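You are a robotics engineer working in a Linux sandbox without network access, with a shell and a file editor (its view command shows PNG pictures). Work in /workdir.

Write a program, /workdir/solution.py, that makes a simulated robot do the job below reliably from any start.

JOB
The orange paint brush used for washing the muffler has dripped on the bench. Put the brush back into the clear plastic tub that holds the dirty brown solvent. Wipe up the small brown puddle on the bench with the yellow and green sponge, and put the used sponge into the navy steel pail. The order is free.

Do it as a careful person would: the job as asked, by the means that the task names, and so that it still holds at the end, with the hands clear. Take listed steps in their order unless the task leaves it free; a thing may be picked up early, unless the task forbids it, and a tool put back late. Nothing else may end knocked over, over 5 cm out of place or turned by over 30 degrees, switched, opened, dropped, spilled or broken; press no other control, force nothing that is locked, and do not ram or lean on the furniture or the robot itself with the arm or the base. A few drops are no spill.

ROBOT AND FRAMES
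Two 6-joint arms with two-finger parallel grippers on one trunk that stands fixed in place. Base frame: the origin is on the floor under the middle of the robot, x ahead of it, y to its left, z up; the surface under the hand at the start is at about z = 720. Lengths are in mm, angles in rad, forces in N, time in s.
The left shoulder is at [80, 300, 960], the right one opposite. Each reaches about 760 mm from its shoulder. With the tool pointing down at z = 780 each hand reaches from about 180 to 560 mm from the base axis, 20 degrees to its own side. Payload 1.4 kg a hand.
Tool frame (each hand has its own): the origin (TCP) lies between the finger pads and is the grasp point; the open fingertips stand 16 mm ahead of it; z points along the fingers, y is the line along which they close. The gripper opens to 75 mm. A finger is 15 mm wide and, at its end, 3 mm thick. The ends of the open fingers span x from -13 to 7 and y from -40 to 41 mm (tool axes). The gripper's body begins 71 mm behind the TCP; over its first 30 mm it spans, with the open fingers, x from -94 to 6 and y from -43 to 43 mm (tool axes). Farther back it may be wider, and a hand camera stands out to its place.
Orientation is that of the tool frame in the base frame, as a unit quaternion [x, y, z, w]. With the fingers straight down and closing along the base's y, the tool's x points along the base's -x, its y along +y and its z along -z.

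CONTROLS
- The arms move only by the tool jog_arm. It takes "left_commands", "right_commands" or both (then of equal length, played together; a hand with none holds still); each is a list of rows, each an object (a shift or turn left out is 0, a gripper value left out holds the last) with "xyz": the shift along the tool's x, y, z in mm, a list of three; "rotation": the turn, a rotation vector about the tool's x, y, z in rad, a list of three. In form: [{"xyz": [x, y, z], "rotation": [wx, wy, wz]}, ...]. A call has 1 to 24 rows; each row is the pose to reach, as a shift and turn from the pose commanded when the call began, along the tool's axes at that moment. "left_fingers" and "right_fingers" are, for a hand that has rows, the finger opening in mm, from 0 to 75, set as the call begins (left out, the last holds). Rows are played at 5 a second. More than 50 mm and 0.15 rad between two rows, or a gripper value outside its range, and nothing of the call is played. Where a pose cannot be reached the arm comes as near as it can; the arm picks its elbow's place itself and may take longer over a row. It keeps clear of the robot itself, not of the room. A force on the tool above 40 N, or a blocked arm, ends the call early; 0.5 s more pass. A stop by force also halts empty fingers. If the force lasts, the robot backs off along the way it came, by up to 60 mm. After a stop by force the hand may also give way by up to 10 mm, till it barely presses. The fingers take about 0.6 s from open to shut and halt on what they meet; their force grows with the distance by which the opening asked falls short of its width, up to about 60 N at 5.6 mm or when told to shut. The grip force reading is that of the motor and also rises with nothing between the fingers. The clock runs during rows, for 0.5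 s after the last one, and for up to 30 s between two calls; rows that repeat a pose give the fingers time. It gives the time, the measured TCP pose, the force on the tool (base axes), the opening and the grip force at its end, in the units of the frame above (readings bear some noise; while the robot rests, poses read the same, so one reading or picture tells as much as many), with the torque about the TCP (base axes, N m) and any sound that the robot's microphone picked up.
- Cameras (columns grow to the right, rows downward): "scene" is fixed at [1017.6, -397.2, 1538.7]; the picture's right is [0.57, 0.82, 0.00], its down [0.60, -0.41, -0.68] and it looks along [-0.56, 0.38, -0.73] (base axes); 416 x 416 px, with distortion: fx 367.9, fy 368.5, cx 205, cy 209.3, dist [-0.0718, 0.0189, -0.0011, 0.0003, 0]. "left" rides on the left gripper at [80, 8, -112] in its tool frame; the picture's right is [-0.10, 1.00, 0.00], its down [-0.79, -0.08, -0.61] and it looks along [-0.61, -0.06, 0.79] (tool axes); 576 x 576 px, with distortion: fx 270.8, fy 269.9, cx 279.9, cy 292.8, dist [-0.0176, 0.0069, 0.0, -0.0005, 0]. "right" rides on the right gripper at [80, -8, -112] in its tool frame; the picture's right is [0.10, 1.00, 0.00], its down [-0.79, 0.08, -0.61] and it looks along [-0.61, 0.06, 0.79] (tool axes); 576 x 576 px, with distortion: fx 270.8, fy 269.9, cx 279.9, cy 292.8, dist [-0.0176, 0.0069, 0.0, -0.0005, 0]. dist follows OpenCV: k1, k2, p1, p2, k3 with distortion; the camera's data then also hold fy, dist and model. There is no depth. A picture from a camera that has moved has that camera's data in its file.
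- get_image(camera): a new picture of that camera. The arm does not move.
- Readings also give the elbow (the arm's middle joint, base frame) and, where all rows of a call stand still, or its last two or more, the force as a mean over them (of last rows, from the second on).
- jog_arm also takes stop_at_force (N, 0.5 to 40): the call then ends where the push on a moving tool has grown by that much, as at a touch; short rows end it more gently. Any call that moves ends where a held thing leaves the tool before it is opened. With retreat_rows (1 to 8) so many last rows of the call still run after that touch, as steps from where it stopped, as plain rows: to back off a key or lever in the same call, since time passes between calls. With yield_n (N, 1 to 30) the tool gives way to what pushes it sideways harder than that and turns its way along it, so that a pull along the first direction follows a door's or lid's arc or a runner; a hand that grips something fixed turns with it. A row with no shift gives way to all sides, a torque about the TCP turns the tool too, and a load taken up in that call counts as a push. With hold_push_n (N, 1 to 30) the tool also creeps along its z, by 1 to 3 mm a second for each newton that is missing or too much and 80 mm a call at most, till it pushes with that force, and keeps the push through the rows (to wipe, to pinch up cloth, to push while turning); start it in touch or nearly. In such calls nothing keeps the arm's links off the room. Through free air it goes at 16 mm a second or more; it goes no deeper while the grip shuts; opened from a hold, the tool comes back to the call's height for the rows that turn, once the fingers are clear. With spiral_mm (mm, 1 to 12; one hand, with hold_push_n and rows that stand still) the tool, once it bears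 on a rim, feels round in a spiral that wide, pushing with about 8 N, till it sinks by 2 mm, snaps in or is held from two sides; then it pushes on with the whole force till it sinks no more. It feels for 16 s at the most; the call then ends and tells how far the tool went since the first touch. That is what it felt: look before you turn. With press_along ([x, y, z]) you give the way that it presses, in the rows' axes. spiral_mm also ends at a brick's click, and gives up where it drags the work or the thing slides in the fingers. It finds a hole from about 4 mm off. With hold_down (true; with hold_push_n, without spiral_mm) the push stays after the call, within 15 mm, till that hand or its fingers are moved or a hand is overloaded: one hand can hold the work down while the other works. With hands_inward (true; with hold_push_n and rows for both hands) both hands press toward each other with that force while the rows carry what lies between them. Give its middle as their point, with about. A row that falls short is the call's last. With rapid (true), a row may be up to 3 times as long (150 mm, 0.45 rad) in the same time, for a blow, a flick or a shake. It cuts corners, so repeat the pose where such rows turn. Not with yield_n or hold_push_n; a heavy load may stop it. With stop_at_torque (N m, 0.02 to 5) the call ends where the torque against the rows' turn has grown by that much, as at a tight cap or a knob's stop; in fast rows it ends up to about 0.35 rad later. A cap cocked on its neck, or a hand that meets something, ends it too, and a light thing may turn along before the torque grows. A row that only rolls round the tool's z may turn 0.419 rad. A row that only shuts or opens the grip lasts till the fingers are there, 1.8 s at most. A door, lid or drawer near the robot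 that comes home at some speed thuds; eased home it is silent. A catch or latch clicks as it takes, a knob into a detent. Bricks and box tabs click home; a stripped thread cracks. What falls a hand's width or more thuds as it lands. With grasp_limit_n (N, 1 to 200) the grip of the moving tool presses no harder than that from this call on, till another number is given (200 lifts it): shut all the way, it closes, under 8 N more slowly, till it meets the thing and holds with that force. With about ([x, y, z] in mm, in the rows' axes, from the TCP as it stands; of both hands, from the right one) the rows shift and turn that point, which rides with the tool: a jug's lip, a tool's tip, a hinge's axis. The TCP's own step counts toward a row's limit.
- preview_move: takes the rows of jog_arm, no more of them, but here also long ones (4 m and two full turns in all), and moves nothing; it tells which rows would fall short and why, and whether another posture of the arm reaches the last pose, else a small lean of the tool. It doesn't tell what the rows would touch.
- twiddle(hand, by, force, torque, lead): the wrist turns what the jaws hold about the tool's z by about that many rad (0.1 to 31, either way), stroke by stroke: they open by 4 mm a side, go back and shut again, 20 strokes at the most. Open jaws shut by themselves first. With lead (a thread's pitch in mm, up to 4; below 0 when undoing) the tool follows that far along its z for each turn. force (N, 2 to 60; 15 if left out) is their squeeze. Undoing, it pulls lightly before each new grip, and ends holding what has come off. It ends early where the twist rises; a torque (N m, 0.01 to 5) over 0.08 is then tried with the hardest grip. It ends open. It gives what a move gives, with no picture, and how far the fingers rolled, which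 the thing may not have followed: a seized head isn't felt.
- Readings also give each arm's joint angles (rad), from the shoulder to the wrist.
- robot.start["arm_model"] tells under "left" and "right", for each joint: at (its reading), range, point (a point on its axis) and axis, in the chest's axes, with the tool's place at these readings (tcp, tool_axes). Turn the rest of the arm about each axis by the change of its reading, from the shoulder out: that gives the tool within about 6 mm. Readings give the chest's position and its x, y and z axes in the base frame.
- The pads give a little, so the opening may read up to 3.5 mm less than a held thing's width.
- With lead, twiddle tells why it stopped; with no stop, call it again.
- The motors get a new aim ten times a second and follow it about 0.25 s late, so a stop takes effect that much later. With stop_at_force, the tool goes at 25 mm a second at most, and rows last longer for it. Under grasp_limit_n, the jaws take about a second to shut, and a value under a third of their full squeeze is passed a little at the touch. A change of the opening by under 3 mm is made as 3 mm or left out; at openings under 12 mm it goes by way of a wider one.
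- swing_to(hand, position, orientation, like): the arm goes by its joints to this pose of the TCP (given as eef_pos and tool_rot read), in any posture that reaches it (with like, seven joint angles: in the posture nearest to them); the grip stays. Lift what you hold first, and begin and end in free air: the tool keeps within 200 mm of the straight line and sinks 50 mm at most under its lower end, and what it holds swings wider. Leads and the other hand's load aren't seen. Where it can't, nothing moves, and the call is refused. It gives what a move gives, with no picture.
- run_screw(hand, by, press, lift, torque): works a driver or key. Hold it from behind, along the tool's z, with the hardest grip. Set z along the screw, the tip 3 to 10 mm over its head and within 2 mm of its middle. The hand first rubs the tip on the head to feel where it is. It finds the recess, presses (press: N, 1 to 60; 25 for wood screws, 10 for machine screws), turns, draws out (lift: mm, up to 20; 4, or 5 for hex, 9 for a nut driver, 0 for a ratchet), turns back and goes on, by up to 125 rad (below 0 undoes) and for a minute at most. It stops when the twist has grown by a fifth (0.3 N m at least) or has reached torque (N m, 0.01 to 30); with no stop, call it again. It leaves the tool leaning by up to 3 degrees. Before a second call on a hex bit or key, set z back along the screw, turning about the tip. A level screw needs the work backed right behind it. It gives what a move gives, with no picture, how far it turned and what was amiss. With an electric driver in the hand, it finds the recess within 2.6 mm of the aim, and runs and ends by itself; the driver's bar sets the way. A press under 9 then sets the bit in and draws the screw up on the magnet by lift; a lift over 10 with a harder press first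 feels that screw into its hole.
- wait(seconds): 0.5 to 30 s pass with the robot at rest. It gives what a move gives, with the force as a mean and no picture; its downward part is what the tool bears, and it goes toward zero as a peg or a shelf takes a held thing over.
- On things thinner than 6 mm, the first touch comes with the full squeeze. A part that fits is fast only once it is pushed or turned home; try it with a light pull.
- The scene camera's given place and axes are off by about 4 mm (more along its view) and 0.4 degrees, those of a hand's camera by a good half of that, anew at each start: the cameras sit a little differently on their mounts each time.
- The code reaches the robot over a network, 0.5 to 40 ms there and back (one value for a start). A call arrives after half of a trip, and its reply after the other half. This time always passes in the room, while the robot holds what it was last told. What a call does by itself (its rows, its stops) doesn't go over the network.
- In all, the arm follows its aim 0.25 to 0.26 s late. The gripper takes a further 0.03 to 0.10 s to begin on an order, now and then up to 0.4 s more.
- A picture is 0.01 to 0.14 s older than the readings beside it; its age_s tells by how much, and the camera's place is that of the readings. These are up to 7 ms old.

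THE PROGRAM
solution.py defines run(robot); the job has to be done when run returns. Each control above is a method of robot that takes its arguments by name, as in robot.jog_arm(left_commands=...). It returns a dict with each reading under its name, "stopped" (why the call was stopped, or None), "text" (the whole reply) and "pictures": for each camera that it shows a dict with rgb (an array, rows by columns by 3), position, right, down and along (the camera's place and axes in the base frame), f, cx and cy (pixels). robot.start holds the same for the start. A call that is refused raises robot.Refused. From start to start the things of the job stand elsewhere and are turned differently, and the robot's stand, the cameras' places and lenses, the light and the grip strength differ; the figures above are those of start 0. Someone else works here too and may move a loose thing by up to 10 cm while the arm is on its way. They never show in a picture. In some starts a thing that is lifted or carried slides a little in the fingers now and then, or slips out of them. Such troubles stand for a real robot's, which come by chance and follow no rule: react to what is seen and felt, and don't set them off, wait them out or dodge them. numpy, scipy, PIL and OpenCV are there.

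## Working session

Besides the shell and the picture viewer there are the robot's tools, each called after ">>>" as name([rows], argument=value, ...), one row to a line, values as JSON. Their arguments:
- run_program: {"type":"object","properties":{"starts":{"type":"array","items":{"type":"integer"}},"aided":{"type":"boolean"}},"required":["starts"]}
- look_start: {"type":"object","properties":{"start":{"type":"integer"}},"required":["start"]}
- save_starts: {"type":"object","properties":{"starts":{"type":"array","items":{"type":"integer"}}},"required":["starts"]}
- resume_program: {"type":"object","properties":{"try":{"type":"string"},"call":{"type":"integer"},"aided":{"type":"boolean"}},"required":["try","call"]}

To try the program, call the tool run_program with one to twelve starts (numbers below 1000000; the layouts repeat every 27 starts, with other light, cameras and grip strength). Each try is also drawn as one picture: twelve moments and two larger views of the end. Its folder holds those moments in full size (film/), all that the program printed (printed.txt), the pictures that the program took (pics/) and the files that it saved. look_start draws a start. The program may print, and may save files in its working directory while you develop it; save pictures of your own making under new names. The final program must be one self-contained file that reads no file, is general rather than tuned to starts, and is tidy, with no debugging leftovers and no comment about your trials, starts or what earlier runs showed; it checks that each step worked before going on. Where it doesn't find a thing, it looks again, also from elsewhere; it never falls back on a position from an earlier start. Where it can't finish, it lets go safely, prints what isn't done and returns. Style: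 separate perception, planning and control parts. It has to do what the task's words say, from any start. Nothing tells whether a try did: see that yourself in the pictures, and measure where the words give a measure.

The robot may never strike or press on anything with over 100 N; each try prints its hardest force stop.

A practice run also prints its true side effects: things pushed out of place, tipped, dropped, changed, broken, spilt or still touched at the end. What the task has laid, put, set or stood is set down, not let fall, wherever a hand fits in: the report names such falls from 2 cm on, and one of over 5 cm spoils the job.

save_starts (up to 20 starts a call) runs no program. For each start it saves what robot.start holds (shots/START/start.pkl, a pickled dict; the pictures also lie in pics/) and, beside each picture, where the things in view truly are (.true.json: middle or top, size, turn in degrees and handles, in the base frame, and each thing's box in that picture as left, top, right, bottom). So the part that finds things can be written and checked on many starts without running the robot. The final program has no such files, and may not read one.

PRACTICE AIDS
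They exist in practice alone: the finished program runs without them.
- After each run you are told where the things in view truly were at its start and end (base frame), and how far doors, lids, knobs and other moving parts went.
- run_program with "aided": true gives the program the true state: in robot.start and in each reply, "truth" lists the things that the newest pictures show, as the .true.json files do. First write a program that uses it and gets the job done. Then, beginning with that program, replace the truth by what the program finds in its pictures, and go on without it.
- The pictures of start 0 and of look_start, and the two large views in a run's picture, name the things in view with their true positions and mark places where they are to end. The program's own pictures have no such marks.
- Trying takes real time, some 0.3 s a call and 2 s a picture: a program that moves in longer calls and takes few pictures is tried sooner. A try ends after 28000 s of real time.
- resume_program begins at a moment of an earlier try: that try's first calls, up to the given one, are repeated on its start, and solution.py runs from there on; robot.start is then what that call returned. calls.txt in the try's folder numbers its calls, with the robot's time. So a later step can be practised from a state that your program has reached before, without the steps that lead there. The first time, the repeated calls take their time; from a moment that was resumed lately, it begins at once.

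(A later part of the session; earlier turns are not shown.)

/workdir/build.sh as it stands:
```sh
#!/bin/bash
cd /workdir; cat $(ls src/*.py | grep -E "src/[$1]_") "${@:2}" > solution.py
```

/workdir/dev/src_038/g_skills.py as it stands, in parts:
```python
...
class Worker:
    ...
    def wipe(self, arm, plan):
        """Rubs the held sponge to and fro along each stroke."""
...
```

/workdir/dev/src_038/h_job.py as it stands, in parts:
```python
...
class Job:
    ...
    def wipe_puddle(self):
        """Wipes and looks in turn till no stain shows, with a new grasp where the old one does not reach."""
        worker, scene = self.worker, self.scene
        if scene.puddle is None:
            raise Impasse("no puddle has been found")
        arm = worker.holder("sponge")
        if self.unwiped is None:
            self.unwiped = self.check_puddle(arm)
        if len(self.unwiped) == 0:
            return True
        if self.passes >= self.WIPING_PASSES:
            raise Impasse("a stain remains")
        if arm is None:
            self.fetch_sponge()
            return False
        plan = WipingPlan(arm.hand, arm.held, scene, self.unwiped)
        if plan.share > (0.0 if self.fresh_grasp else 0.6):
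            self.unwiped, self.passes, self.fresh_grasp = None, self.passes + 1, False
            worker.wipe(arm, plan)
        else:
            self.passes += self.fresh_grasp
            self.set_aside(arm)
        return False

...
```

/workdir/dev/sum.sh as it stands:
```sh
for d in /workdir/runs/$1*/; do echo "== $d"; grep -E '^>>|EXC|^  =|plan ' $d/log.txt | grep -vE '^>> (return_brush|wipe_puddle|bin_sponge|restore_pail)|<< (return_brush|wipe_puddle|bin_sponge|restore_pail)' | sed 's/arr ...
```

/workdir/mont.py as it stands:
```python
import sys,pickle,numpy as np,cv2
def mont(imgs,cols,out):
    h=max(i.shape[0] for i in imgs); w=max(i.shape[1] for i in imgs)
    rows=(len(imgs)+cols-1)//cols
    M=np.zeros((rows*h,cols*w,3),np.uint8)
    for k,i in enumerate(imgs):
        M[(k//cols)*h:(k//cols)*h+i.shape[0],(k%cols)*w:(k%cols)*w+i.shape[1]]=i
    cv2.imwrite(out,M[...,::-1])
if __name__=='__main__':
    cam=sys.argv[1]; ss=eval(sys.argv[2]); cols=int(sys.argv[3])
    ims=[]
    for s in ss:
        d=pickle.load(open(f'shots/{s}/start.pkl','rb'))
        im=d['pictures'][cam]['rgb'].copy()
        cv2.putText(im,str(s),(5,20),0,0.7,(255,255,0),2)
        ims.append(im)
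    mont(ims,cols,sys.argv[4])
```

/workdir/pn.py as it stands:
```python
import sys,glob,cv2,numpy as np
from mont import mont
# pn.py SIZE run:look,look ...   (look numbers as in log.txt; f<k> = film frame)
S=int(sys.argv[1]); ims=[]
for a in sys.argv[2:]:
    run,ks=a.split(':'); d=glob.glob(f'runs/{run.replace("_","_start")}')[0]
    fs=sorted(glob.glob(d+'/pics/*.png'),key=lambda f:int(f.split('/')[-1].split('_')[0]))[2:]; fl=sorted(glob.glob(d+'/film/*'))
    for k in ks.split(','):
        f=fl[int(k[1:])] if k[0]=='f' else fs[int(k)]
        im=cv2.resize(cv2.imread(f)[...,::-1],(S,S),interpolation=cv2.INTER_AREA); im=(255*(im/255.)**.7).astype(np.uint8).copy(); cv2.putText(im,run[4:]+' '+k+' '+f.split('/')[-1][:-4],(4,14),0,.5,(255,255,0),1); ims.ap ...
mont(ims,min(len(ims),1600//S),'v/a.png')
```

```bash
cd /workdir && for s in 18902 18915 18906 18910 18904 18921 18914; do echo "== $s"; sed -n '/DROP brush/,$p' runs/040_start$s/log.txt | grep -E '^>> (take|lay|lean)|EXC|find_anyhow|plan ' | grep -v return_brush | cut -c1-230; done; grep -A3 -h 'side eff\|let fall' runs/039_start1890[26]/*.txt | head
```

```text
== 18902
<< lean_brush EXC Setback injected drop
  = find_anyhow ('[519.2 243.6 761. ] y103 a0.99 s1.00 e2.6', 'pitch -18', {'name': 'orange paint brush', 'centre': [516.0, 237.0, 759.0], 'size': [187.0, 28.0, 12.0], 'yaw': 102.0, 'tilt': 20, 'foot_top_z': [720.0, 797.0]})
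== 18915
<< lean_brush EXC Setback injected drop
  = find_anyhow ('[461.  230.7 761.3] y34 a0.99 s1.00 e2.3', 'pitch -16', {'name': 'orange paint brush', 'centre': [462.0, 226.0, 758.0], 'size': [187.0, 28.0, 12.0], 'yaw': 34.0, 'tilt': 20, 'foot_top_z': [720.0, 797.0]})
== 18906
<< lean_brush EXC Setback injected drop
  = find_anyhow ('[435.  240.7 785.1] y-55 a0.99 s1.00 e2.9', 'pitch 1', {'name': 'orange paint brush', 'centre': [438.0, 239.0, 782.0], 'size': [187.0, 28.0, 12.0], 'yaw': -55.0, 'tilt': 1, 'foot_top_z': [775.0, 790.0]})
>> take brush t99
  plan brush ('left', array([424.4, 255.9, 795.5]), 'lean 6', 'cost 0.5') 0.1s
>> lay t111
<< lay EXC Setback the left hand has met something on its way down
>> lean_brush t124
  plan tub ('left', array([434.5, 281.3, 775.6]), 'lean 22', 'cost 0.0') 0.0s
  = find_anyhow ('[443.  262.3 763.3] y-67 a0.99 s1.00 e3.0', 'pitch -18', {'name': 'orange paint brush', 'centre': [446.0, 262.0, 760.0], 'size': [187.0, 28.0, 12.0], 'yaw': -67.0, 'tilt': 21, 'foot_top_z': [720.0, 800.0]})
== 18910
<< lean_brush EXC Setback injected drop
  = find_anyhow ('[483.7 197.5 783.8] y-75 a0.99 s1.00 e2.9', 'pitch -1', {'name': 'orange paint brush', 'centre': [480.0, 198.0, 782.0], 'size': [187.0, 28.0, 12.0], 'yaw': -74.0, 'tilt': 1, 'foot_top_z': [775.0, 789.0]})
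>> take brush t95
  plan brush ('left', array([478.8, 215.1, 794.6]), 'lean 5', 'cost 0.5') 0.1s
>> lean_brush t107
  plan tub ('left', array([481.5, 234.2, 772.5]), 'lean 15', 'cost 0.0') 0.0s
  = find_anyhow ('[487.3 214.9 762.8] y-77 a0.99 s1.00 e3.1', 'pitch -19', {'name': 'orange paint brush', 'centre': [484.0, 217.0, 761.0], 'size': [187.0, 28.0, 12.0], 'yaw': -76.0, 'tilt': 21, 'foot_top_z': [721.0, 800.0]})
== 18904
<< lean_brush EXC Setback injected drop
>> take brush t100
  plan brush ('left', array([491.6,  13.2, 735. ]), 'lean 20', 'cost 2.0') 0.1s
>> lean_brush t112
  plan tub ('left', array([474.4, 179.8, 774.3]), 'lean 0', 'cost 0.0') 0.0s
  = find_anyhow ('[489.8 186.3 764.2] y21 a0.99 s1.00 e2.7', 'pitch -20', {'name': 'orange paint brush', 'centre': [490.0, 174.0, 761.0], 'size': [187.0, 28.0, 12.0], 'yaw': 20.0, 'tilt': 22, 'foot_top_z': [721.0, 802.0]})
== 18921
<< lean_brush EXC Setback injected drop
>> take brush t86
  plan brush ('left', array([419. ,  96.2, 735. ]), 'lean 20', 'cost 2.0') 0.1s
>> lean_brush t99
  plan tub ('left', array([473.8, 225.1, 781. ]), 'lean 0', 'cost 0.0') 0.0s
  = find_anyhow ('[490.9 222.  763.6] y-19 a0.99 s1.00 e2.5', 'pitch -19', {'name': 'orange paint brush', 'centre': [492.0, 227.0, 761.0], 'size': [187.0, 28.0, 12.0], 'yaw': -18.0, 'tilt': 22, 'foot_top_z': [721.0, 802.0]})
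== 18914
<< lean_brush EXC Setback injected drop
>> take brush t87
  plan brush ('left', array([431.7,  57.3, 735. ]), 'lean 20', 'cost 2.0') 0.3s
>> lean_brush t99
  plan tub ('left', array([501.1, 269.1, 784.3]), 'lean 10', 'cost 0.0') 0.0s
  plan tub ('left', array([504.8, 270.4, 780.3]), 'lean 1', 'cost 0.0') 0.0s
  = find_anyhow ('[526.5 268.  762.4] y-10 a0.99 s1.00 e2.5', 'pitch -18', {'name': 'orange paint brush', 'centre': [516.0, 277.0, 760.0], 'size': [187.0, 28.0, 12.0], 'yaw': -10.0, 'tilt': 21, 'foot_top_z': [721.0, 800.0]})
```

```bash
cd /workdir && cp -r src dev/src_040 && ./build.sh a-h dev/dbg.py
```

```text
(no output)
```

>>> run_program(starts=[54000,54001,54002,54003,54004,54005,54006,54007,54008,54009,54010,54011])

```text
start 54000: the program ran to its end; ended at 298 s after 187 calls; force stops 0; side effects: none; picture: runs/041_start54000/film.png
truly, at the start (base frame, mm): orange paint brush middle [449.0, -155.0, 726.0], turned -38.0 degrees; clear plastic tub middle [409.0, 238.0, 749.0], turned 17.0 degrees; sponge middle [616.0, 162.0, 736.0]; navy steel pail middle [696.0, -130.0, 795.0], turned -110.0 degrees; chrome heat shield middle [725.0, 285.0, 728.0], turned -76.0 degrees; exhaust paint lid middle [725.0, 155.0, 722.0], turned -90.0 degrees
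truly, at the end (base frame, mm): orange paint brush middle [406.0, 257.0, 760.0], turned -72.0 degrees; clear plastic tub middle [409.0, 238.0, 749.0], turned 17.0 degrees; sponge middle [687.0, -152.0, 740.0]; navy steel pail middle [692.0, -130.0, 795.0], turned -109.0 degrees; chrome heat shield middle [725.0, 285.0, 728.0], turned -76.0 degrees
t298 real976 pics56

start 54001: the program ran to its end; ended at 331 s after 242 calls; force stops 0; side effects: none; picture: runs/041_start54001/film.png
truly, at the start (base frame, mm): orange paint brush middle [363.0, -188.0, 726.0], turned 158.0 degrees; clear plastic tub middle [406.0, 250.0, 749.0], turned -82.0 degrees; sponge middle [578.0, 42.0, 736.0]; navy steel pail middle [609.0, -158.0, 795.0], turned 126.0 degrees; chrome heat shield middle [675.0, 235.0, 728.0], turned -76.0 degrees; exhaust paint lid middle [675.0, 105.0, 722.0], turned -90.0 degrees; steel parts tray middle [810.0, 245.0, 734.0], turned -88.0 degrees
truly, at the end (base frame, mm): orange paint brush middle [385.0, 247.0, 760.0], turned 9.0 degrees; clear plastic tub middle [406.0, 250.0, 749.0], turned -82.0 degrees; sponge middle [582.0, -153.0, 740.0]; navy steel pail middle [607.0, -156.0, 795.0], turned 133.0 degrees; chrome heat shield middle [675.0, 235.0, 728.0], turned -76.0 degrees
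t331 real1109 pics81

start 54002: the program ran to its end; ended at 311 s after 205 calls; force stops 0; side effects: none; picture: runs/041_start54002/film.png
truly, at the start (base frame, mm): orange paint brush middle [411.0, -172.0, 726.0], turned -146.0 degrees; clear plastic tub middle [526.0, 257.0, 749.0], turned 26.0 degrees; sponge middle [654.0, -6.0, 736.0]; navy steel pail middle [627.0, -194.0, 795.0], turned -4.0 degrees; chrome heat shield middle [725.0, 235.0, 728.0], turned -76.0 degrees; exhaust paint lid middle [725.0, 105.0, 722.0], turned -90.0 degrees
truly, at the end (base frame, mm): orange paint brush middle [533.0, 240.0, 760.0], turned 116.0 degrees; clear plastic tub middle [526.0, 257.0, 749.0], turned 26.0 degrees; sponge middle [618.0, -218.0, 740.0]; navy steel pail middle [622.0, -195.0, 795.0], turned -2.0 degrees
t310 real942 pics67

start 54003: the program ran to its end; ended at 315 s after 207 calls; force stops 0; side effects: none; picture: runs/041_start54003/film.png
truly, at the start (base frame, mm): orange paint brush middle [471.0, -221.0, 726.0], turned -15.0 degrees; clear plastic tub middle [529.0, 255.0, 749.0], turned 58.0 degrees; sponge middle [657.0, 58.0, 736.0]; navy steel pail middle [746.0, -108.0, 795.0], turned -172.0 degrees; chrome heat shield middle [775.0, 235.0, 728.0], turned -76.0 degrees
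truly, at the end (base frame, mm): orange paint brush middle [509.0, 268.0, 761.0], turned -33.0 degrees; clear plastic tub middle [529.0, 255.0, 749.0], turned 58.0 degrees; sponge middle [717.0, -91.0, 740.0]; navy steel pail middle [741.0, -101.0, 795.0], turned -176.0 degrees
t315 real1025 pics63

start 54004: the program ran to its end; ended at 381 s after 217 calls; force stops 0; side effects: none; picture: runs/041_start54004/film.png
truly, at the start (base frame, mm): orange paint brush middle [463.0, -213.0, 726.0], turned 127.0 degrees; clear plastic tub middle [511.0, 185.0, 749.0], turned 110.0 degrees; sponge middle [685.0, 56.0, 736.0]; navy steel pail middle [785.0, -157.0, 795.0], turned 175.0 degrees; chrome heat shield middle [775.0, 235.0, 728.0], turned -76.0 degrees
truly, at the end (base frame, mm): orange paint brush middle [488.0, 175.0, 762.0], turned 19.0 degrees; clear plastic tub middle [511.0, 185.0, 749.0], turned 110.0 degrees; sponge middle [759.0, -151.0, 740.0]; navy steel pail middle [776.0, -168.0, 795.0], turned -180.0 degrees
t380 real1114 pics60

start 54005: the program ran to its end; ended at 296 s after 190 calls; force stops 0; side effects: none; picture: runs/041_start54005/film.png
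truly, at the start (base frame, mm): orange paint brush middle [425.0, -291.0, 726.0], turned 167.0 degrees; clear plastic tub middle [389.0, 253.0, 749.0], turned 134.0 degrees; sponge middle [612.0, 57.0, 736.0]; navy steel pail middle [642.0, -186.0, 795.0], turned -98.0 degrees; chrome heat shield middle [725.0, 235.0, 728.0], turned -76.0 degrees; exhaust paint lid middle [725.0, 105.0, 722.0], turned -90.0 degrees
truly, at the end (base frame, mm): orange paint brush middle [371.0, 243.0, 760.0], turned 46.0 degrees; clear plastic tub middle [389.0, 253.0, 749.0], turned 134.0 degrees; sponge middle [621.0, -170.0, 740.0]; navy steel pail middle [636.0, -188.0, 795.0], turned -90.0 degrees
t296 real933 pics58

start 54006: the program ran to its end; ended at 337 s after 222 calls; force stops 0; side effects: none; picture: runs/041_start54006/film.png
truly, at the start (base frame, mm): orange paint brush middle [386.0, -253.0, 726.0], turned 46.0 degrees; clear plastic tub middle [450.0, 240.0, 749.0], turned 33.0 degrees; sponge middle [608.0, 155.0, 736.0]; navy steel pail middle [685.0, -108.0, 795.0], turned -159.0 degrees; chrome heat shield middle [725.0, 235.0, 728.0], turned -76.0 degrees; exhaust paint lid middle [725.0, 105.0, 722.0], turned -90.0 degrees
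truly, at the end (base frame, mm): orange paint brush middle [441.0, 254.0, 760.0], turned -54.0 degrees; clear plastic tub middle [450.0, 240.0, 749.0], turned 33.0 degrees; sponge middle [622.0, -123.0, 740.0]; navy steel pail middle [637.0, -142.0, 795.0], turned -154.0 degrees
t337 real1106 pics67 [('the pail has moved', 1)]

start 54007: the program ran to its end; ended at 265 s after 170 calls; force stops 0; side effects: none; picture: runs/041_start54007/film.png
truly, at the start (base frame, mm): orange paint brush middle [386.0, -115.0, 726.0], turned 1.0 degrees; clear plastic tub middle [462.0, 259.0, 749.0], turned -14.0 degrees; sponge middle [576.0, 59.0, 736.0]; navy steel pail middle [632.0, -188.0, 795.0], turned 51.0 degrees; chrome heat shield middle [675.0, 235.0, 728.0], turned -76.0 degrees; exhaust paint lid middle [675.0, 105.0, 722.0], turned -90.0 degrees; steel parts tray middle [810.0, 245.0, 734.0], turned -88.0 degrees
truly, at the end (base frame, mm): orange paint brush middle [457.0, 237.0, 761.0], turned 75.0 degrees; clear plastic tub middle [462.0, 259.0, 749.0], turned -14.0 degrees; sponge middle [622.0, -209.0, 740.0]; navy steel pail middle [629.0, -186.0, 795.0], turned 45.0 degrees; chrome heat shield middle [675.0, 235.0, 728.0], turned -76.0 degrees
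t265 real877 pics48 [('the left arm stopped: stopped in row 10 (left hand): the held thing le', 1), ('the right arm stopped: stopped in row 1 (right hand): the held thing l', 1)]

start 54008: the program ran to its end; ended at 357 s after 253 calls; force stops 0; side effects: none; picture: runs/041_start54008/film.png
truly, at the start (base frame, mm): orange paint brush middle [390.0, -185.0, 726.0], turned 122.0 degrees; clear plastic tub middle [414.0, 203.0, 749.0], turned -144.0 degrees; sponge middle [591.0, 74.0, 736.0]; navy steel pail middle [588.0, -176.0, 795.0], turned 77.0 degrees; chrome heat shield middle [725.0, 235.0, 728.0], turned -76.0 degrees; exhaust paint lid middle [725.0, 105.0, 722.0], turned -90.0 degrees
truly, at the end (base frame, mm): orange paint brush middle [406.0, 217.0, 759.0], turned -53.0 degrees; clear plastic tub middle [414.0, 203.0, 749.0], turned -144.0 degrees; sponge middle [561.0, -166.0, 740.0]; navy steel pail middle [592.0, -173.0, 795.0], turned 78.0 degrees
t357 real1154 pics83 [('the left arm stopped: stopped in row 2 (left hand): the held thing lef', 1), ('the left arm stopped: stopped in row 4 (left hand): the held thing lef', 1)]

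start 54009: the program ran to its end; ended at 328 s after 243 calls; force stops 0; side effects: none; picture: runs/041_start54009/film.png
truly, at the start (base frame, mm): orange paint brush middle [371.0, -296.0, 726.0], turned 116.0 degrees; clear plastic tub middle [406.0, 208.0, 749.0], turned 22.0 degrees; sponge middle [614.0, 64.0, 736.0]; navy steel pail middle [590.0, -191.0, 795.0], turned 63.0 degrees; chrome heat shield middle [725.0, 235.0, 728.0], turned -76.0 degrees; exhaust paint lid middle [725.0, 105.0, 722.0], turned -90.0 degrees
truly, at the end (base frame, mm): orange paint brush middle [401.0, 230.0, 761.0], turned -67.0 degrees; clear plastic tub middle [406.0, 208.0, 749.0], turned 22.0 degrees; sponge middle [570.0, -220.0, 740.0]; navy steel pail middle [585.0, -198.0, 795.0], turned 67.0 degrees
t328 real1034 pics80

start 54010: the program ran to its end; ended at 360 s after 221 calls; force stops 0; side effects: none; picture: runs/041_start54010/film.png
truly, at the start (base frame, mm): orange paint brush middle [471.0, -209.0, 726.0], turned -19.0 degrees; clear plastic tub middle [487.0, 195.0, 749.0], turned 14.0 degrees; sponge middle [669.0, 197.0, 736.0]; navy steel pail middle [740.0, -135.0, 795.0], turned 163.0 degrees; chrome heat shield middle [775.0, 235.0, 728.0], turned -76.0 degrees
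truly, at the end (base frame, mm): orange paint brush middle [485.0, 218.0, 761.0], turned -76.0 degrees; clear plastic tub middle [487.0, 195.0, 749.0], turned 14.0 degrees; sponge middle [719.0, -113.0, 740.0]; navy steel pail middle [733.0, -131.0, 795.0], turned 160.0 degrees
t360 real1076 pics61

start 54011: the program ran to its end; ended at 318 s after 232 calls; force stops 0; side effects: none; picture: runs/041_start54011/film.png
truly, at the start (base frame, mm): orange paint brush middle [338.0, -131.0, 726.0], turned 66.0 degrees; clear plastic tub middle [414.0, 176.0, 749.0], turned 113.0 degrees; sponge middle [587.0, 83.0, 736.0]; navy steel pail middle [534.0, -155.0, 795.0], turned -108.0 degrees; chrome heat shield middle [675.0, 235.0, 728.0], turned -76.0 degrees; exhaust paint lid middle [675.0, 105.0, 722.0], turned -90.0 degrees; steel parts tray middle [810.0, 245.0, 734.0], turned -88.0 degrees
truly, at the end (base frame, mm): orange paint brush middle [395.0, 167.0, 760.0], turned 23.0 degrees; clear plastic tub middle [414.0, 176.0, 749.0], turned 113.0 degrees; sponge middle [569.0, -124.0, 740.0]; navy steel pail middle [596.0, -125.0, 795.0], turned -104.0 degrees; chrome heat shield middle [675.0, 235.0, 728.0], turned -76.0 degrees
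t318 real1054 pics76 [('the right arm stopped: stopped in row 9 (right hand): the held thing l', 1)]
```

```bash
cd /workdir; ./dev/sum.sh 041 2600 | grep -A1 -E '54001|54006|54007|54008|54009|54011'; grep -h -B3 -A4 'left the tool; the commanded pose is now the measured one $' runs/041_start5400[78]/log.txt runs/041_start54011/log.txt | cut -c1-250; python3 pn.py 400 $(for i in 00 01 02 03 04 05 06 07 08 09 10 11; do echo 041_540$i:f11; done)
```

```text
== /workdir/runs/041_start54001/
>> survey t0; = find_puddle 1749, [421. , 36.5], [ 86., 102.];>> take brush t23; plan brush right, [ 358.2, -188.1, 737. ], lean 0, cost 0.0; = drift [-1.1 -0.5];>> lay t40;>> take brush t57; plan brush left, [343.7, -11.5, 736.7], lean 5, cost 0.5; = drift [-1. -2.6];>> lean_brush t78; plan tub left, [359.3, 245.7, 778.8], lean 15, cost 0.0; = drift [-2.2 1.8]; = find_anyhow [372.3 250.8 763.9] y9 a0.99 s1.00 e2.7, pitch -19, None;>> take sponge t100; plan sponge left, [564.5, 50.1, 747.1], lean 20, cost 2.4; = drift [-0.3 -1.2]; = wiping 1749 share 1.00 [96, 64, 64];>> wipe t118; = puddle_remains 0;>> lay t203;>> move_pail t225; plan pail right, [ 537.2, -172.7, 855.2], lean 25, cost 0.0; = drift [0.1 0.8];>> take sponge t248; plan sponge right, [344.9, -25.3, 748. ], lean 0, cost 0.0; = drift [-0.6 -0.3];>> lower_sponge t267; plan pail right, [ 497.9, -137.2, 925.8], lean 7, cost 9.1; = drift [-0.4 1.6]; = sponge_in_pail True;>> move_pail t307; plan pail right, [ 409.2, -199.8, 803. ], lean 50, cost 0.0; = drift [-1. 0.];>> clear_hands t326;
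--
== /workdir/runs/041_start54006/
>> survey t0; = find_puddle 1746, [479.1, 34.1], [ 90., 100.];>> take brush t24; plan brush right, [ 372.7, -266.3, 737. ], lean 0, cost 0.0; = drift [-0.2 -0.3];>> lay t38;>> take brush t56; plan brush left, [396.7, 15.9, 736.7], lean 5, cost 0.5; = drift [-1.1 -1. ];>> lean_brush t75; plan tub left, [428. , 267. , 777.2], lean 15, cost 0.0; = drift [-2.3 1.8]; = find_anyhow [437.1 253.2 761. ] y-55 a0.99 s1.00 e2.8, pitch -18, None;>> take sponge t97; plan sponge left, [600. , 159. , 750.3], lean 12, cost 4.0; = drift [0.1 0.5]; = wiping 1746 share 1.00 [80, 88, 64, 64];>> wipe t114; = puddle_remains 0;>> lay t203;>> move_pail t222; plan pail right, [ 623.9, -123.1, 853.4], lean 35, cost 0.0;<< move_pail EXC Setback the pail has moved;>> move_pail t234; plan pail right, [ 577.4, -153.6, 855.2], lean 25, cost 0.0; = drift [ 1.1 -1.5];>> take sponge t252; plan sponge right, [383.3, 8.2, 748. ], lean 0, cost 0.0; = drift [-0.1 0.8];>> lower_sponge t272; plan pail right, [ 504.1, -131.8, 926.4], lean 12, cost 7.5; = drift [ 0.2 -0.7]; = sponge_in_pail True;>> move_pail t311; plan pail right, [ 414.8, -199.6, 803. ], lean 50, cost 0.0; = drift [-1. -0.1];>> clear_hands t331;
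--
== /workdir/runs/041_start54007/
>> survey t0; = find_puddle 1745, [434.5, 32.5], [ 88., 102.];>> take brush t24; plan brush left, [ 368.8, -116.5, 735.7], lean 15, cost 1.5; = drift [ 0.6 -1.1];>> lean_brush t43; plan tub left, [455.1, 221.6, 782. ], lean 5, cost 0.0; = drift [-1.3 0.2]; = find_anyhow [459.5 237. 763.9] y76 a0.99 s1.00 e3.6, pitch -19, None;>> take sponge t65; plan sponge left, [568.9, 57.6, 744.2], lean 25, cost 2.5; = drift [ 0.3 -0.6]; = wiping 1745 share 1.00 [96, 80, 72];>> wipe t81;<< wipe EXC Setback the left arm stopped: stopped in row 10 left hand: the held thing left the tool; the commanded pose is now the measured one; = puddle_remains 0;>> lay t140;>> move_pail t159; plan pail right, [ 570.9, -202.2, 855.2], lean 25, cost 0.0; = drift [-0.1 0.1];>> take sponge t183; plan sponge right, [372.9, -60.1, 748. ], lean 0, cost 0.0; = drift [-1.8 0.2];>> lower_sponge t202; plan pail right, [ 529.5, -249.7, 926.4], lean 12, cost 7.2;<< lower_sponge EXC Setback the right arm stopped: stopped in row 1 right hand: the held thing left the tool; the commanded pose is now the measured one;>> lower_sponge t205; plan pail right, [ 529.5, -249.7, 926.4], lean 12, cost 7.2; = drift [ 0.5 -1.6]; = sponge_in_pail True;>> move_pail t242; plan pail right, [ 418.1, -231.5, 803. ], lean 50, cost 0.0; = drift [-1.3 -0.6];>> clear_hands t261;
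--
== /workdir/runs/041_start54008/
>> survey t0; = find_puddle 1728, [480.6, 23.4], [ 88., 102.];>> take brush t24; plan brush right, [ 394. , -210.3, 737. ], lean 0, cost 0.0; = drift [-0.5 0.6];>> lay t43;>> take brush t67; plan brush left, [379.3, -14.7, 736.7], lean 5, cost 0.5; = drift [0.4 0.5];>> lean_brush t89; plan tub left, [396.5, 220.9, 779.1], lean 5, cost 0.0; = drift [-0.4 1.5]; = find_anyhow [409.4 203. 761.9] y-55 a0.99 s1.00 e2.8, pitch -18, None;>> take sponge t112; plan sponge left, [585.8, 56.4, 750.4], lean 13, cost 5.0; = drift [ 1.3 -1. ]; = wiping 1728 share 1.00 [80, 56, 64];>> wipe t130;<< wipe EXC Setback the left arm stopped: stopped in row 2 left hand: the held thing left the tool; the commanded pose is now the measured one; = puddle_remains 38; = wiping 38 share 1.00 [64];>> wipe t196;<< wipe EXC Setback the left arm stopped: stopped in row 4 left hand: the held thing left the tool; the commanded pose is now the measured one; = puddle_remains 0;>> lay t232;>> move_pail t253; plan pail right, [ 522.1, -207.2, 855.2], lean 25, cost 0.0; = drift [ 1. -3.3];>> take sponge t276; plan sponge right, [369.9, -54.5, 748. ], lean 0, cost 0.0; = drift [-0.9 2.1];>> lower_sponge t294; plan pail right, [ 506.2, -169.2, 924.4], lean 7, cost 10.3; = drift [ 0. -0.3]; = sponge_in_pail True;>> move_pail t334; plan pail right, [ 408.4, -226.7, 803. ], lean 50, cost 0.0; = drift [-0.8 -0.8];>> clear_hands t353;
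--
== /workdir/runs/041_start54009/
>> survey t0; = find_puddle 1705, [481.8, 35. ], [ 88., 102.];>> take brush t24; plan brush right, [ 381.2, -315. , 737. ], lean 0, cost 0.0; = drift [0.3 0.1];>> lay t44;>> take brush t71; plan brush left, [419. , -14.9, 736.7], lean 5, cost 0.5; = drift [0.7 0.1];>> lean_brush t92; plan tub left, [392.4, 241.2, 777.7], lean 10, cost 0.0; plan tub left, [394.9, 245.7, 780.2], lean 17, cost 0.0; = drift [-0.2 1.6]; = find_anyhow [402. 229.1 764.1] y-68 a0.99 s1.00 e3.0, pitch -18, None;>> take sponge t116; plan sponge right, [604.1, 56.4, 740.2], lean 45, cost 4.5; = drift [-0.7 0.4]; = wiping 1705 share 1.00 [96, 72, 64];>> wipe t138; = puddle_remains 0;>> lay t203;>> move_pail t228; plan pail right, [ 526.9, -203.4, 855.2], lean 25, cost 0.0; = drift [ 0.1 -3.1];>> take sponge t250; plan sponge right, [403.1, -22.3, 748. ], lean 0, cost 0.0; = drift [-0.8 0.8];>> lower_sponge t269; plan pail right, [ 524.5, -250.9, 925.8], lean 7, cost 9.1; = drift [ 0.5 -3.4]; = sponge_in_pail True;>> move_pail t306; plan pail right, [ 416.5, -234.9, 803. ], lean 50, cost 0.0; = drift [-2.5 -1.3];>> clear_hands t324;
--
== /workdir/runs/041_start54011/
>> survey t0; = find_puddle 1784, [424.1, 35.4], [ 90., 102.];>> take brush t24; plan brush right, [ 325.3, -146.5, 737. ], lean 0, cost 0.0; = drift [-0.8 0.4];>> lay t41;<< lay EXC Setback the right arm stopped: stopped in row 9 right hand: the held thing left the tool; the commanded pose is now the measured one;>> take brush t60; plan brush left, [308.6, -57.7, 736.7], lean 5, cost 0.5; = drift [-0.4 -0.7];>> lean_brush t78; plan tub left, [373.4, 162.9, 778.9], lean 15, cost 0.0; = drift [-1.2 1.1]; = find_anyhow [387.5 170.6 764.5] y24 a0.99 s1.00 e2.8, pitch -18, None;>> take sponge t100; plan sponge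 left, [571.9, 86.6, 745. ], lean 20, cost 2.2; = drift [1.9 1.2]; = wiping 1784 share 1.00 [80, 96, 64];>> wipe t117; = puddle_remains 0;>> lay t189;>> move_pail t209; plan pail right, [ 528.6, -140.2, 855.2], lean 25, cost 0.0; = drift [0.6 0.3];>> take sponge t233; plan sponge right, [352.4, -56.6, 748. ], lean 0, cost 0.0; = drift [-1.3 1. ];>> lower_sponge t253; plan pail right, [ 490.2, -110.1, 927.2], lean 7, cost 7.6; = drift [-0.7 0.6]; = sponge_in_pail True;>> move_pail t295; plan pail right, [ 407. , -185.5, 803. ], lean 50, cost 0.0; = drift [-0.1 -1.9];>> clear_hands t313;
    l t124.4 __enter__>lowered>follow>slide n5 R8.4 pos [448.2  -3.9 741.3] err [ 3.1 -4.7 17.9] F [-1.9, 2.2, 5.0] w 40.9 g 8.2  
    l t126.3 g>wipe>haul>slide n7 R11.0 pos [420.4  24.8 740.1] err [ 25.4 -24.7  16.7] F [3.4, -5.1, 3.1] w 40.8 g 6.7  
    l t127.6 wipe>haul>nudge>slide n4 R7.7 pos [398.8  45.4 740. ] err [ 28.8 -29.2  16.6] F [2.5, -3.6, 2.9] w 40.6 g 6.9  
    l t130.3 g>wipe>haul>slide n10 R14.6 pos [405.4  39.2 744.6] err [0. 0. 0.] F [-0.2, 1.6, 1.1] w 37.9 g 8.6 stopped in row 10 (left hand): the held thing left the tool; the commanded pose is now the measured one 
    l t131.8 __exit__>lowered>nudge>slide n5 R8.4 pos [408.   36.9 771.5] err [  2.6  -2.3 -12.7] F [0.8, 1.4, -1.4] w 37.9 g 8.4  
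<< wipe EXC Setback the left arm stopped: stopped in row 10 (left hand): the held thing left the tool; the commanded pose is now the measured one
<< wipe_puddle EXC Setback the left arm stopped: stopped in row 10 (left hand): the held thing left the tool; the commanded pose is now the measured one
    l t132.9 attempt>recover>grip>fingers n3 R4.1 pos [408.1  36.8 771.6] err [  2.7  -2.4 -12.6] F [-0.2, 0.6, -2.8] w 37.9 g 8.1  
--
>> bin_sponge t202
>> lower_sponge t202
  plan pail ('right', array([ 529.5, -249.7,  926.4]), 'lean 12', 'cost 7.2') 0.1s
    r t204.1 close_in>close_in>travel>swing n4 R9.6 pos [368.4 -65.3 785.1] err [0. 0. 0.] F [0.9, 0.6, 0.4] w 38.5 g 6.2 stopped in row 1 (right hand): the held thing left the tool; the commanded pose is now the measured one 
<< lower_sponge EXC Setback the right arm stopped: stopped in row 1 (right hand): the held thing left the tool; the commanded pose is now the measured one
<< bin_sponge EXC Setback the right arm stopped: stopped in row 1 (right hand): the held thing left the tool; the commanded pose is now the measured one
    r t205.2 attempt>recover>grip>fingers n3 R4.1 pos [368.4 -65.3 785.1] err [-0. -0. -0.] F [0.2, 0.5, 0.2] w 38.5 g 6.6  
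>> bin_sponge t205
--
  = drift [ 1.3 -1. ]
    l t123.3 __enter__>lowered>follow>slide n4 R4.0 pos [592.1  53.4 765.9] err [-1.5  1.   5.1] F [-5.0, 1.0, 1.3] w 75.0 g 0.1  
    l t124.4 __enter__>lowered>follow>slide n3 R4.1 pos [594.5  52.1 752.9] err [-0.5  0.6  7.5] F [-2.8, 0.4, 1.6] w 75.0 g 0.1  
    l t128.3 g>take>grip>fingers n3 R18.9 pos [595.9  50.1 754.5] err [0. 0. 0.] F [1.8, -0.5, 0.3] w 38.9 g 5.9 stopped in row 3 (left hand): the held thing left the tool; the commanded pose is now the measured one 
    l t129.9 __exit__>lowered>nudge>slide n5 R9.9 pos [592.5  51.8 779.2] err [ -3.4   1.7 -12.1] F [3.6, -1.0, -2.0] w 38.9 g 4.7  
  LOOK 36 left R3.0/3.7 
      held sponge [-5.2  0.  17.8] pitch -5.4 load [597.   54.6 760.4] truth {}
<< wipe_puddle False
--
    l t175.2 g>wipe>haul>slide n9 R13.9 pos [531.   53.5 753.8] err [-3.  10.7 17.6] F [0.8, -0.3, 4.6] w 39.1 g 6.0  
    l t176.1 wipe>haul>nudge>slide n2 R7.1 pos [533.2  51.  739.4] err [-7.4 15.7  3.2] F [7.9, -3.7, 3.8] w 39.1 g 5.3  
    l t177.0 wipe_puddle>g>wipe>slide n2 R5.5 pos [550.9  41.1 762.8] err [17.9 -4.4 26.7] F [-9.7, 6.5, 7.0] w 39.3 g 6.7  
    l t178.3 __exit__>lowered>nudge>slide n8 R5.8 pos [539.3  47.8 762. ] err [0. 0. 0.] F [-2.2, 0.5, 0.3] w 38.9 g 4.7 stopped in row 2 (left hand): the held thing left the tool; the commanded pose is now the measured one 
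<< wipe EXC Setback the left arm stopped: stopped in row 2 (left hand): the held thing left the tool; the commanded pose is now the measured one
<< wipe_puddle EXC Setback the left arm stopped: stopped in row 2 (left hand): the held thing left the tool; the commanded pose is now the measured one
    l t179.4 attempt>recover>grip>fingers n3 R4.4 pos [539.3  47.8 762. ] err [ 0. -0.  0.] F [-0.8, 0.5, -0.1] w 38.9 g 5.2  
    l t180.9 attempt>recover>rise>slide n4 R6.1 pos [536.8  50.6 796.6] err [ -2.5   2.8 -10.4] F [-3.6, 2.6, -0.6] w 38.9 g 4.7  
--
    l t214.8 wipe>haul>nudge>slide n4 R7.2 pos [411.1 -16.8 752. ] err [ 27.1 -18.5  15.2] F [5.9, -2.2, 2.8] w 38.9 g 4.9  
    l t217.2 g>wipe>haul>slide n9 R12.1 pos [460.4 -49.1 752.7] err [-4.8 -2.6 15.9] F [1.2, -1.8, 5.1] w 39.1 g 5.4  
    l t218.1 wipe_puddle>g>wipe>slide n2 R5.1 pos [462.8 -50.7 752.4] err [-3.4 -6.  15.5] F [5.2, -4.1, 4.7] w 39.3 g 6.4  
    l t219.6 __exit__>lowered>nudge>slide n7 R8.0 pos [462.3 -49.4 760.6] err [0. 0. 0.] F [0.3, -0.3, 0.5] w 38.9 g 5.2 stopped in row 4 (left hand): the held thing left the tool; the commanded pose is now the measured one 
<< wipe EXC Setback the left arm stopped: stopped in row 4 (left hand): the held thing left the tool; the commanded pose is now the measured one
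<< wipe_puddle EXC Setback the left arm stopped: stopped in row 4 (left hand): the held thing left the tool; the commanded pose is now the measured one
    l t220.7 attempt>recover>grip>fingers n3 R4.6 pos [462.3 -49.4 760.7] err [ 0.  -0.   0.1] F [0.1, -0.8, 0.8] w 38.9 g 5.3  
    l t222.0 attempt>recover>rise>slide n4 R5.7 pos [448.4 -38.6 796.6] err [-2.5  1.  -9. ] F [7.2, -4.4, -2.9] w 38.9 g 5.2  
--
  LOOK 13 scene R1.3/1.4 pail [ 589.6 -120.6  720. ] y140 a0.98 s1.00 e3.6 | tub [406.9 174.7 720. ] y25 a0.96 s1.00 e6.5 | sponge [577.5  85.5 736. ] y-180 a0.97 s1.00 e5.0
    r t48.9 g>lay>travel>swing n9 R4.5 pos [303.1 -80.6 773.9] err [ 0.4 -1.2  1.3] F [0.9, -0.3, 0.7] w 15.7 g 31.3  
  LOOK 14 scene R1.2/1.3 pail [ 589.5 -120.6  720. ] y113 a0.98 s1.00 e3.6 | tub [406.8 174.8 720. ] y25 a0.97 s1.00 e6.6 | sponge [577.5  85.5 736. ] y-179 a0.97 s1.00 e5.0
    r t51.6 g>lay>travel>swing n9 R5.6 pos [317.  -59.2 771.7] err [0. 0. 0.] F [0.4, 0.3, 1.3] w 0.0 g 41.1 stopped in row 9 (right hand): the held thing left the tool; the commanded pose is now the measured one 
<< lay EXC Setback the right arm stopped: stopped in row 9 (right hand): the held thing left the tool; the commanded pose is now the measured one
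<< return_brush EXC Setback the right arm stopped: stopped in row 9 (right hand): the held thing left the tool; the commanded pose is now the measured one
    r t52.7 attempt>recover>grip>fingers n3 R1.7 pos [317.  -59.2 771.7] err [0. 0. 0.] F [0.6, -0.4, 0.6] w 0.0 g 40.6  
    r t54.2 attempt>recover>open_to>fingers n3 R2.1 pos [316.9 -59.1 771.7] err [-0.1  0.1 -0. ] F [-0.3, 0.5, -0.5] w 50.5 g 0.1  
```

View /workdir/v/a.png

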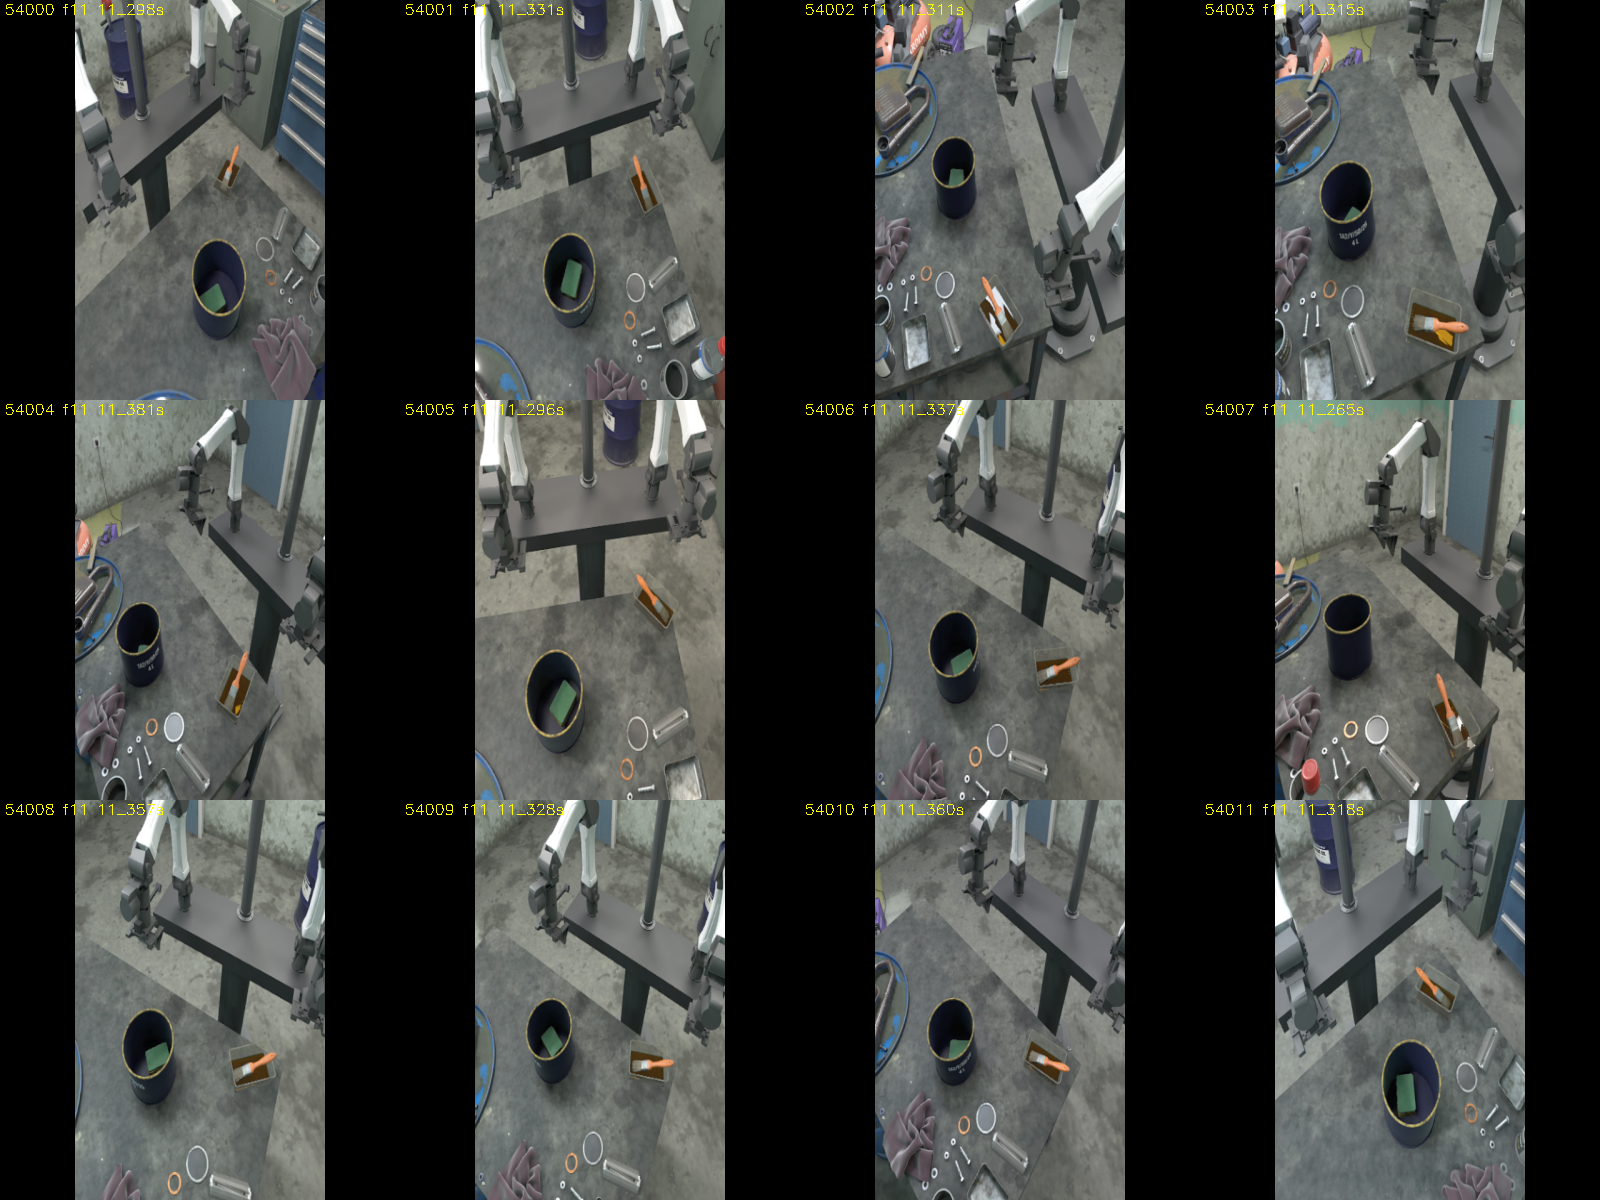

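```bash
cd /workdir && python3 - <<'EOF'
p='src/h_job.py'; s=open(p).read()
old='''            self.unwiped, self.passes, self.fresh_grasp = None, self.passes + 1, False
            worker.wipe(arm, plan)
'''
new='''            self.unwiped, self.fresh_grasp = None, False
            worker.wipe(arm, plan)
            self.passes += 1
'''
assert old in s; open(p,'w').write(s.replace(old,new))
EOF
./build.sh a-h dev/dbg.py
```

```text
(no output)
```

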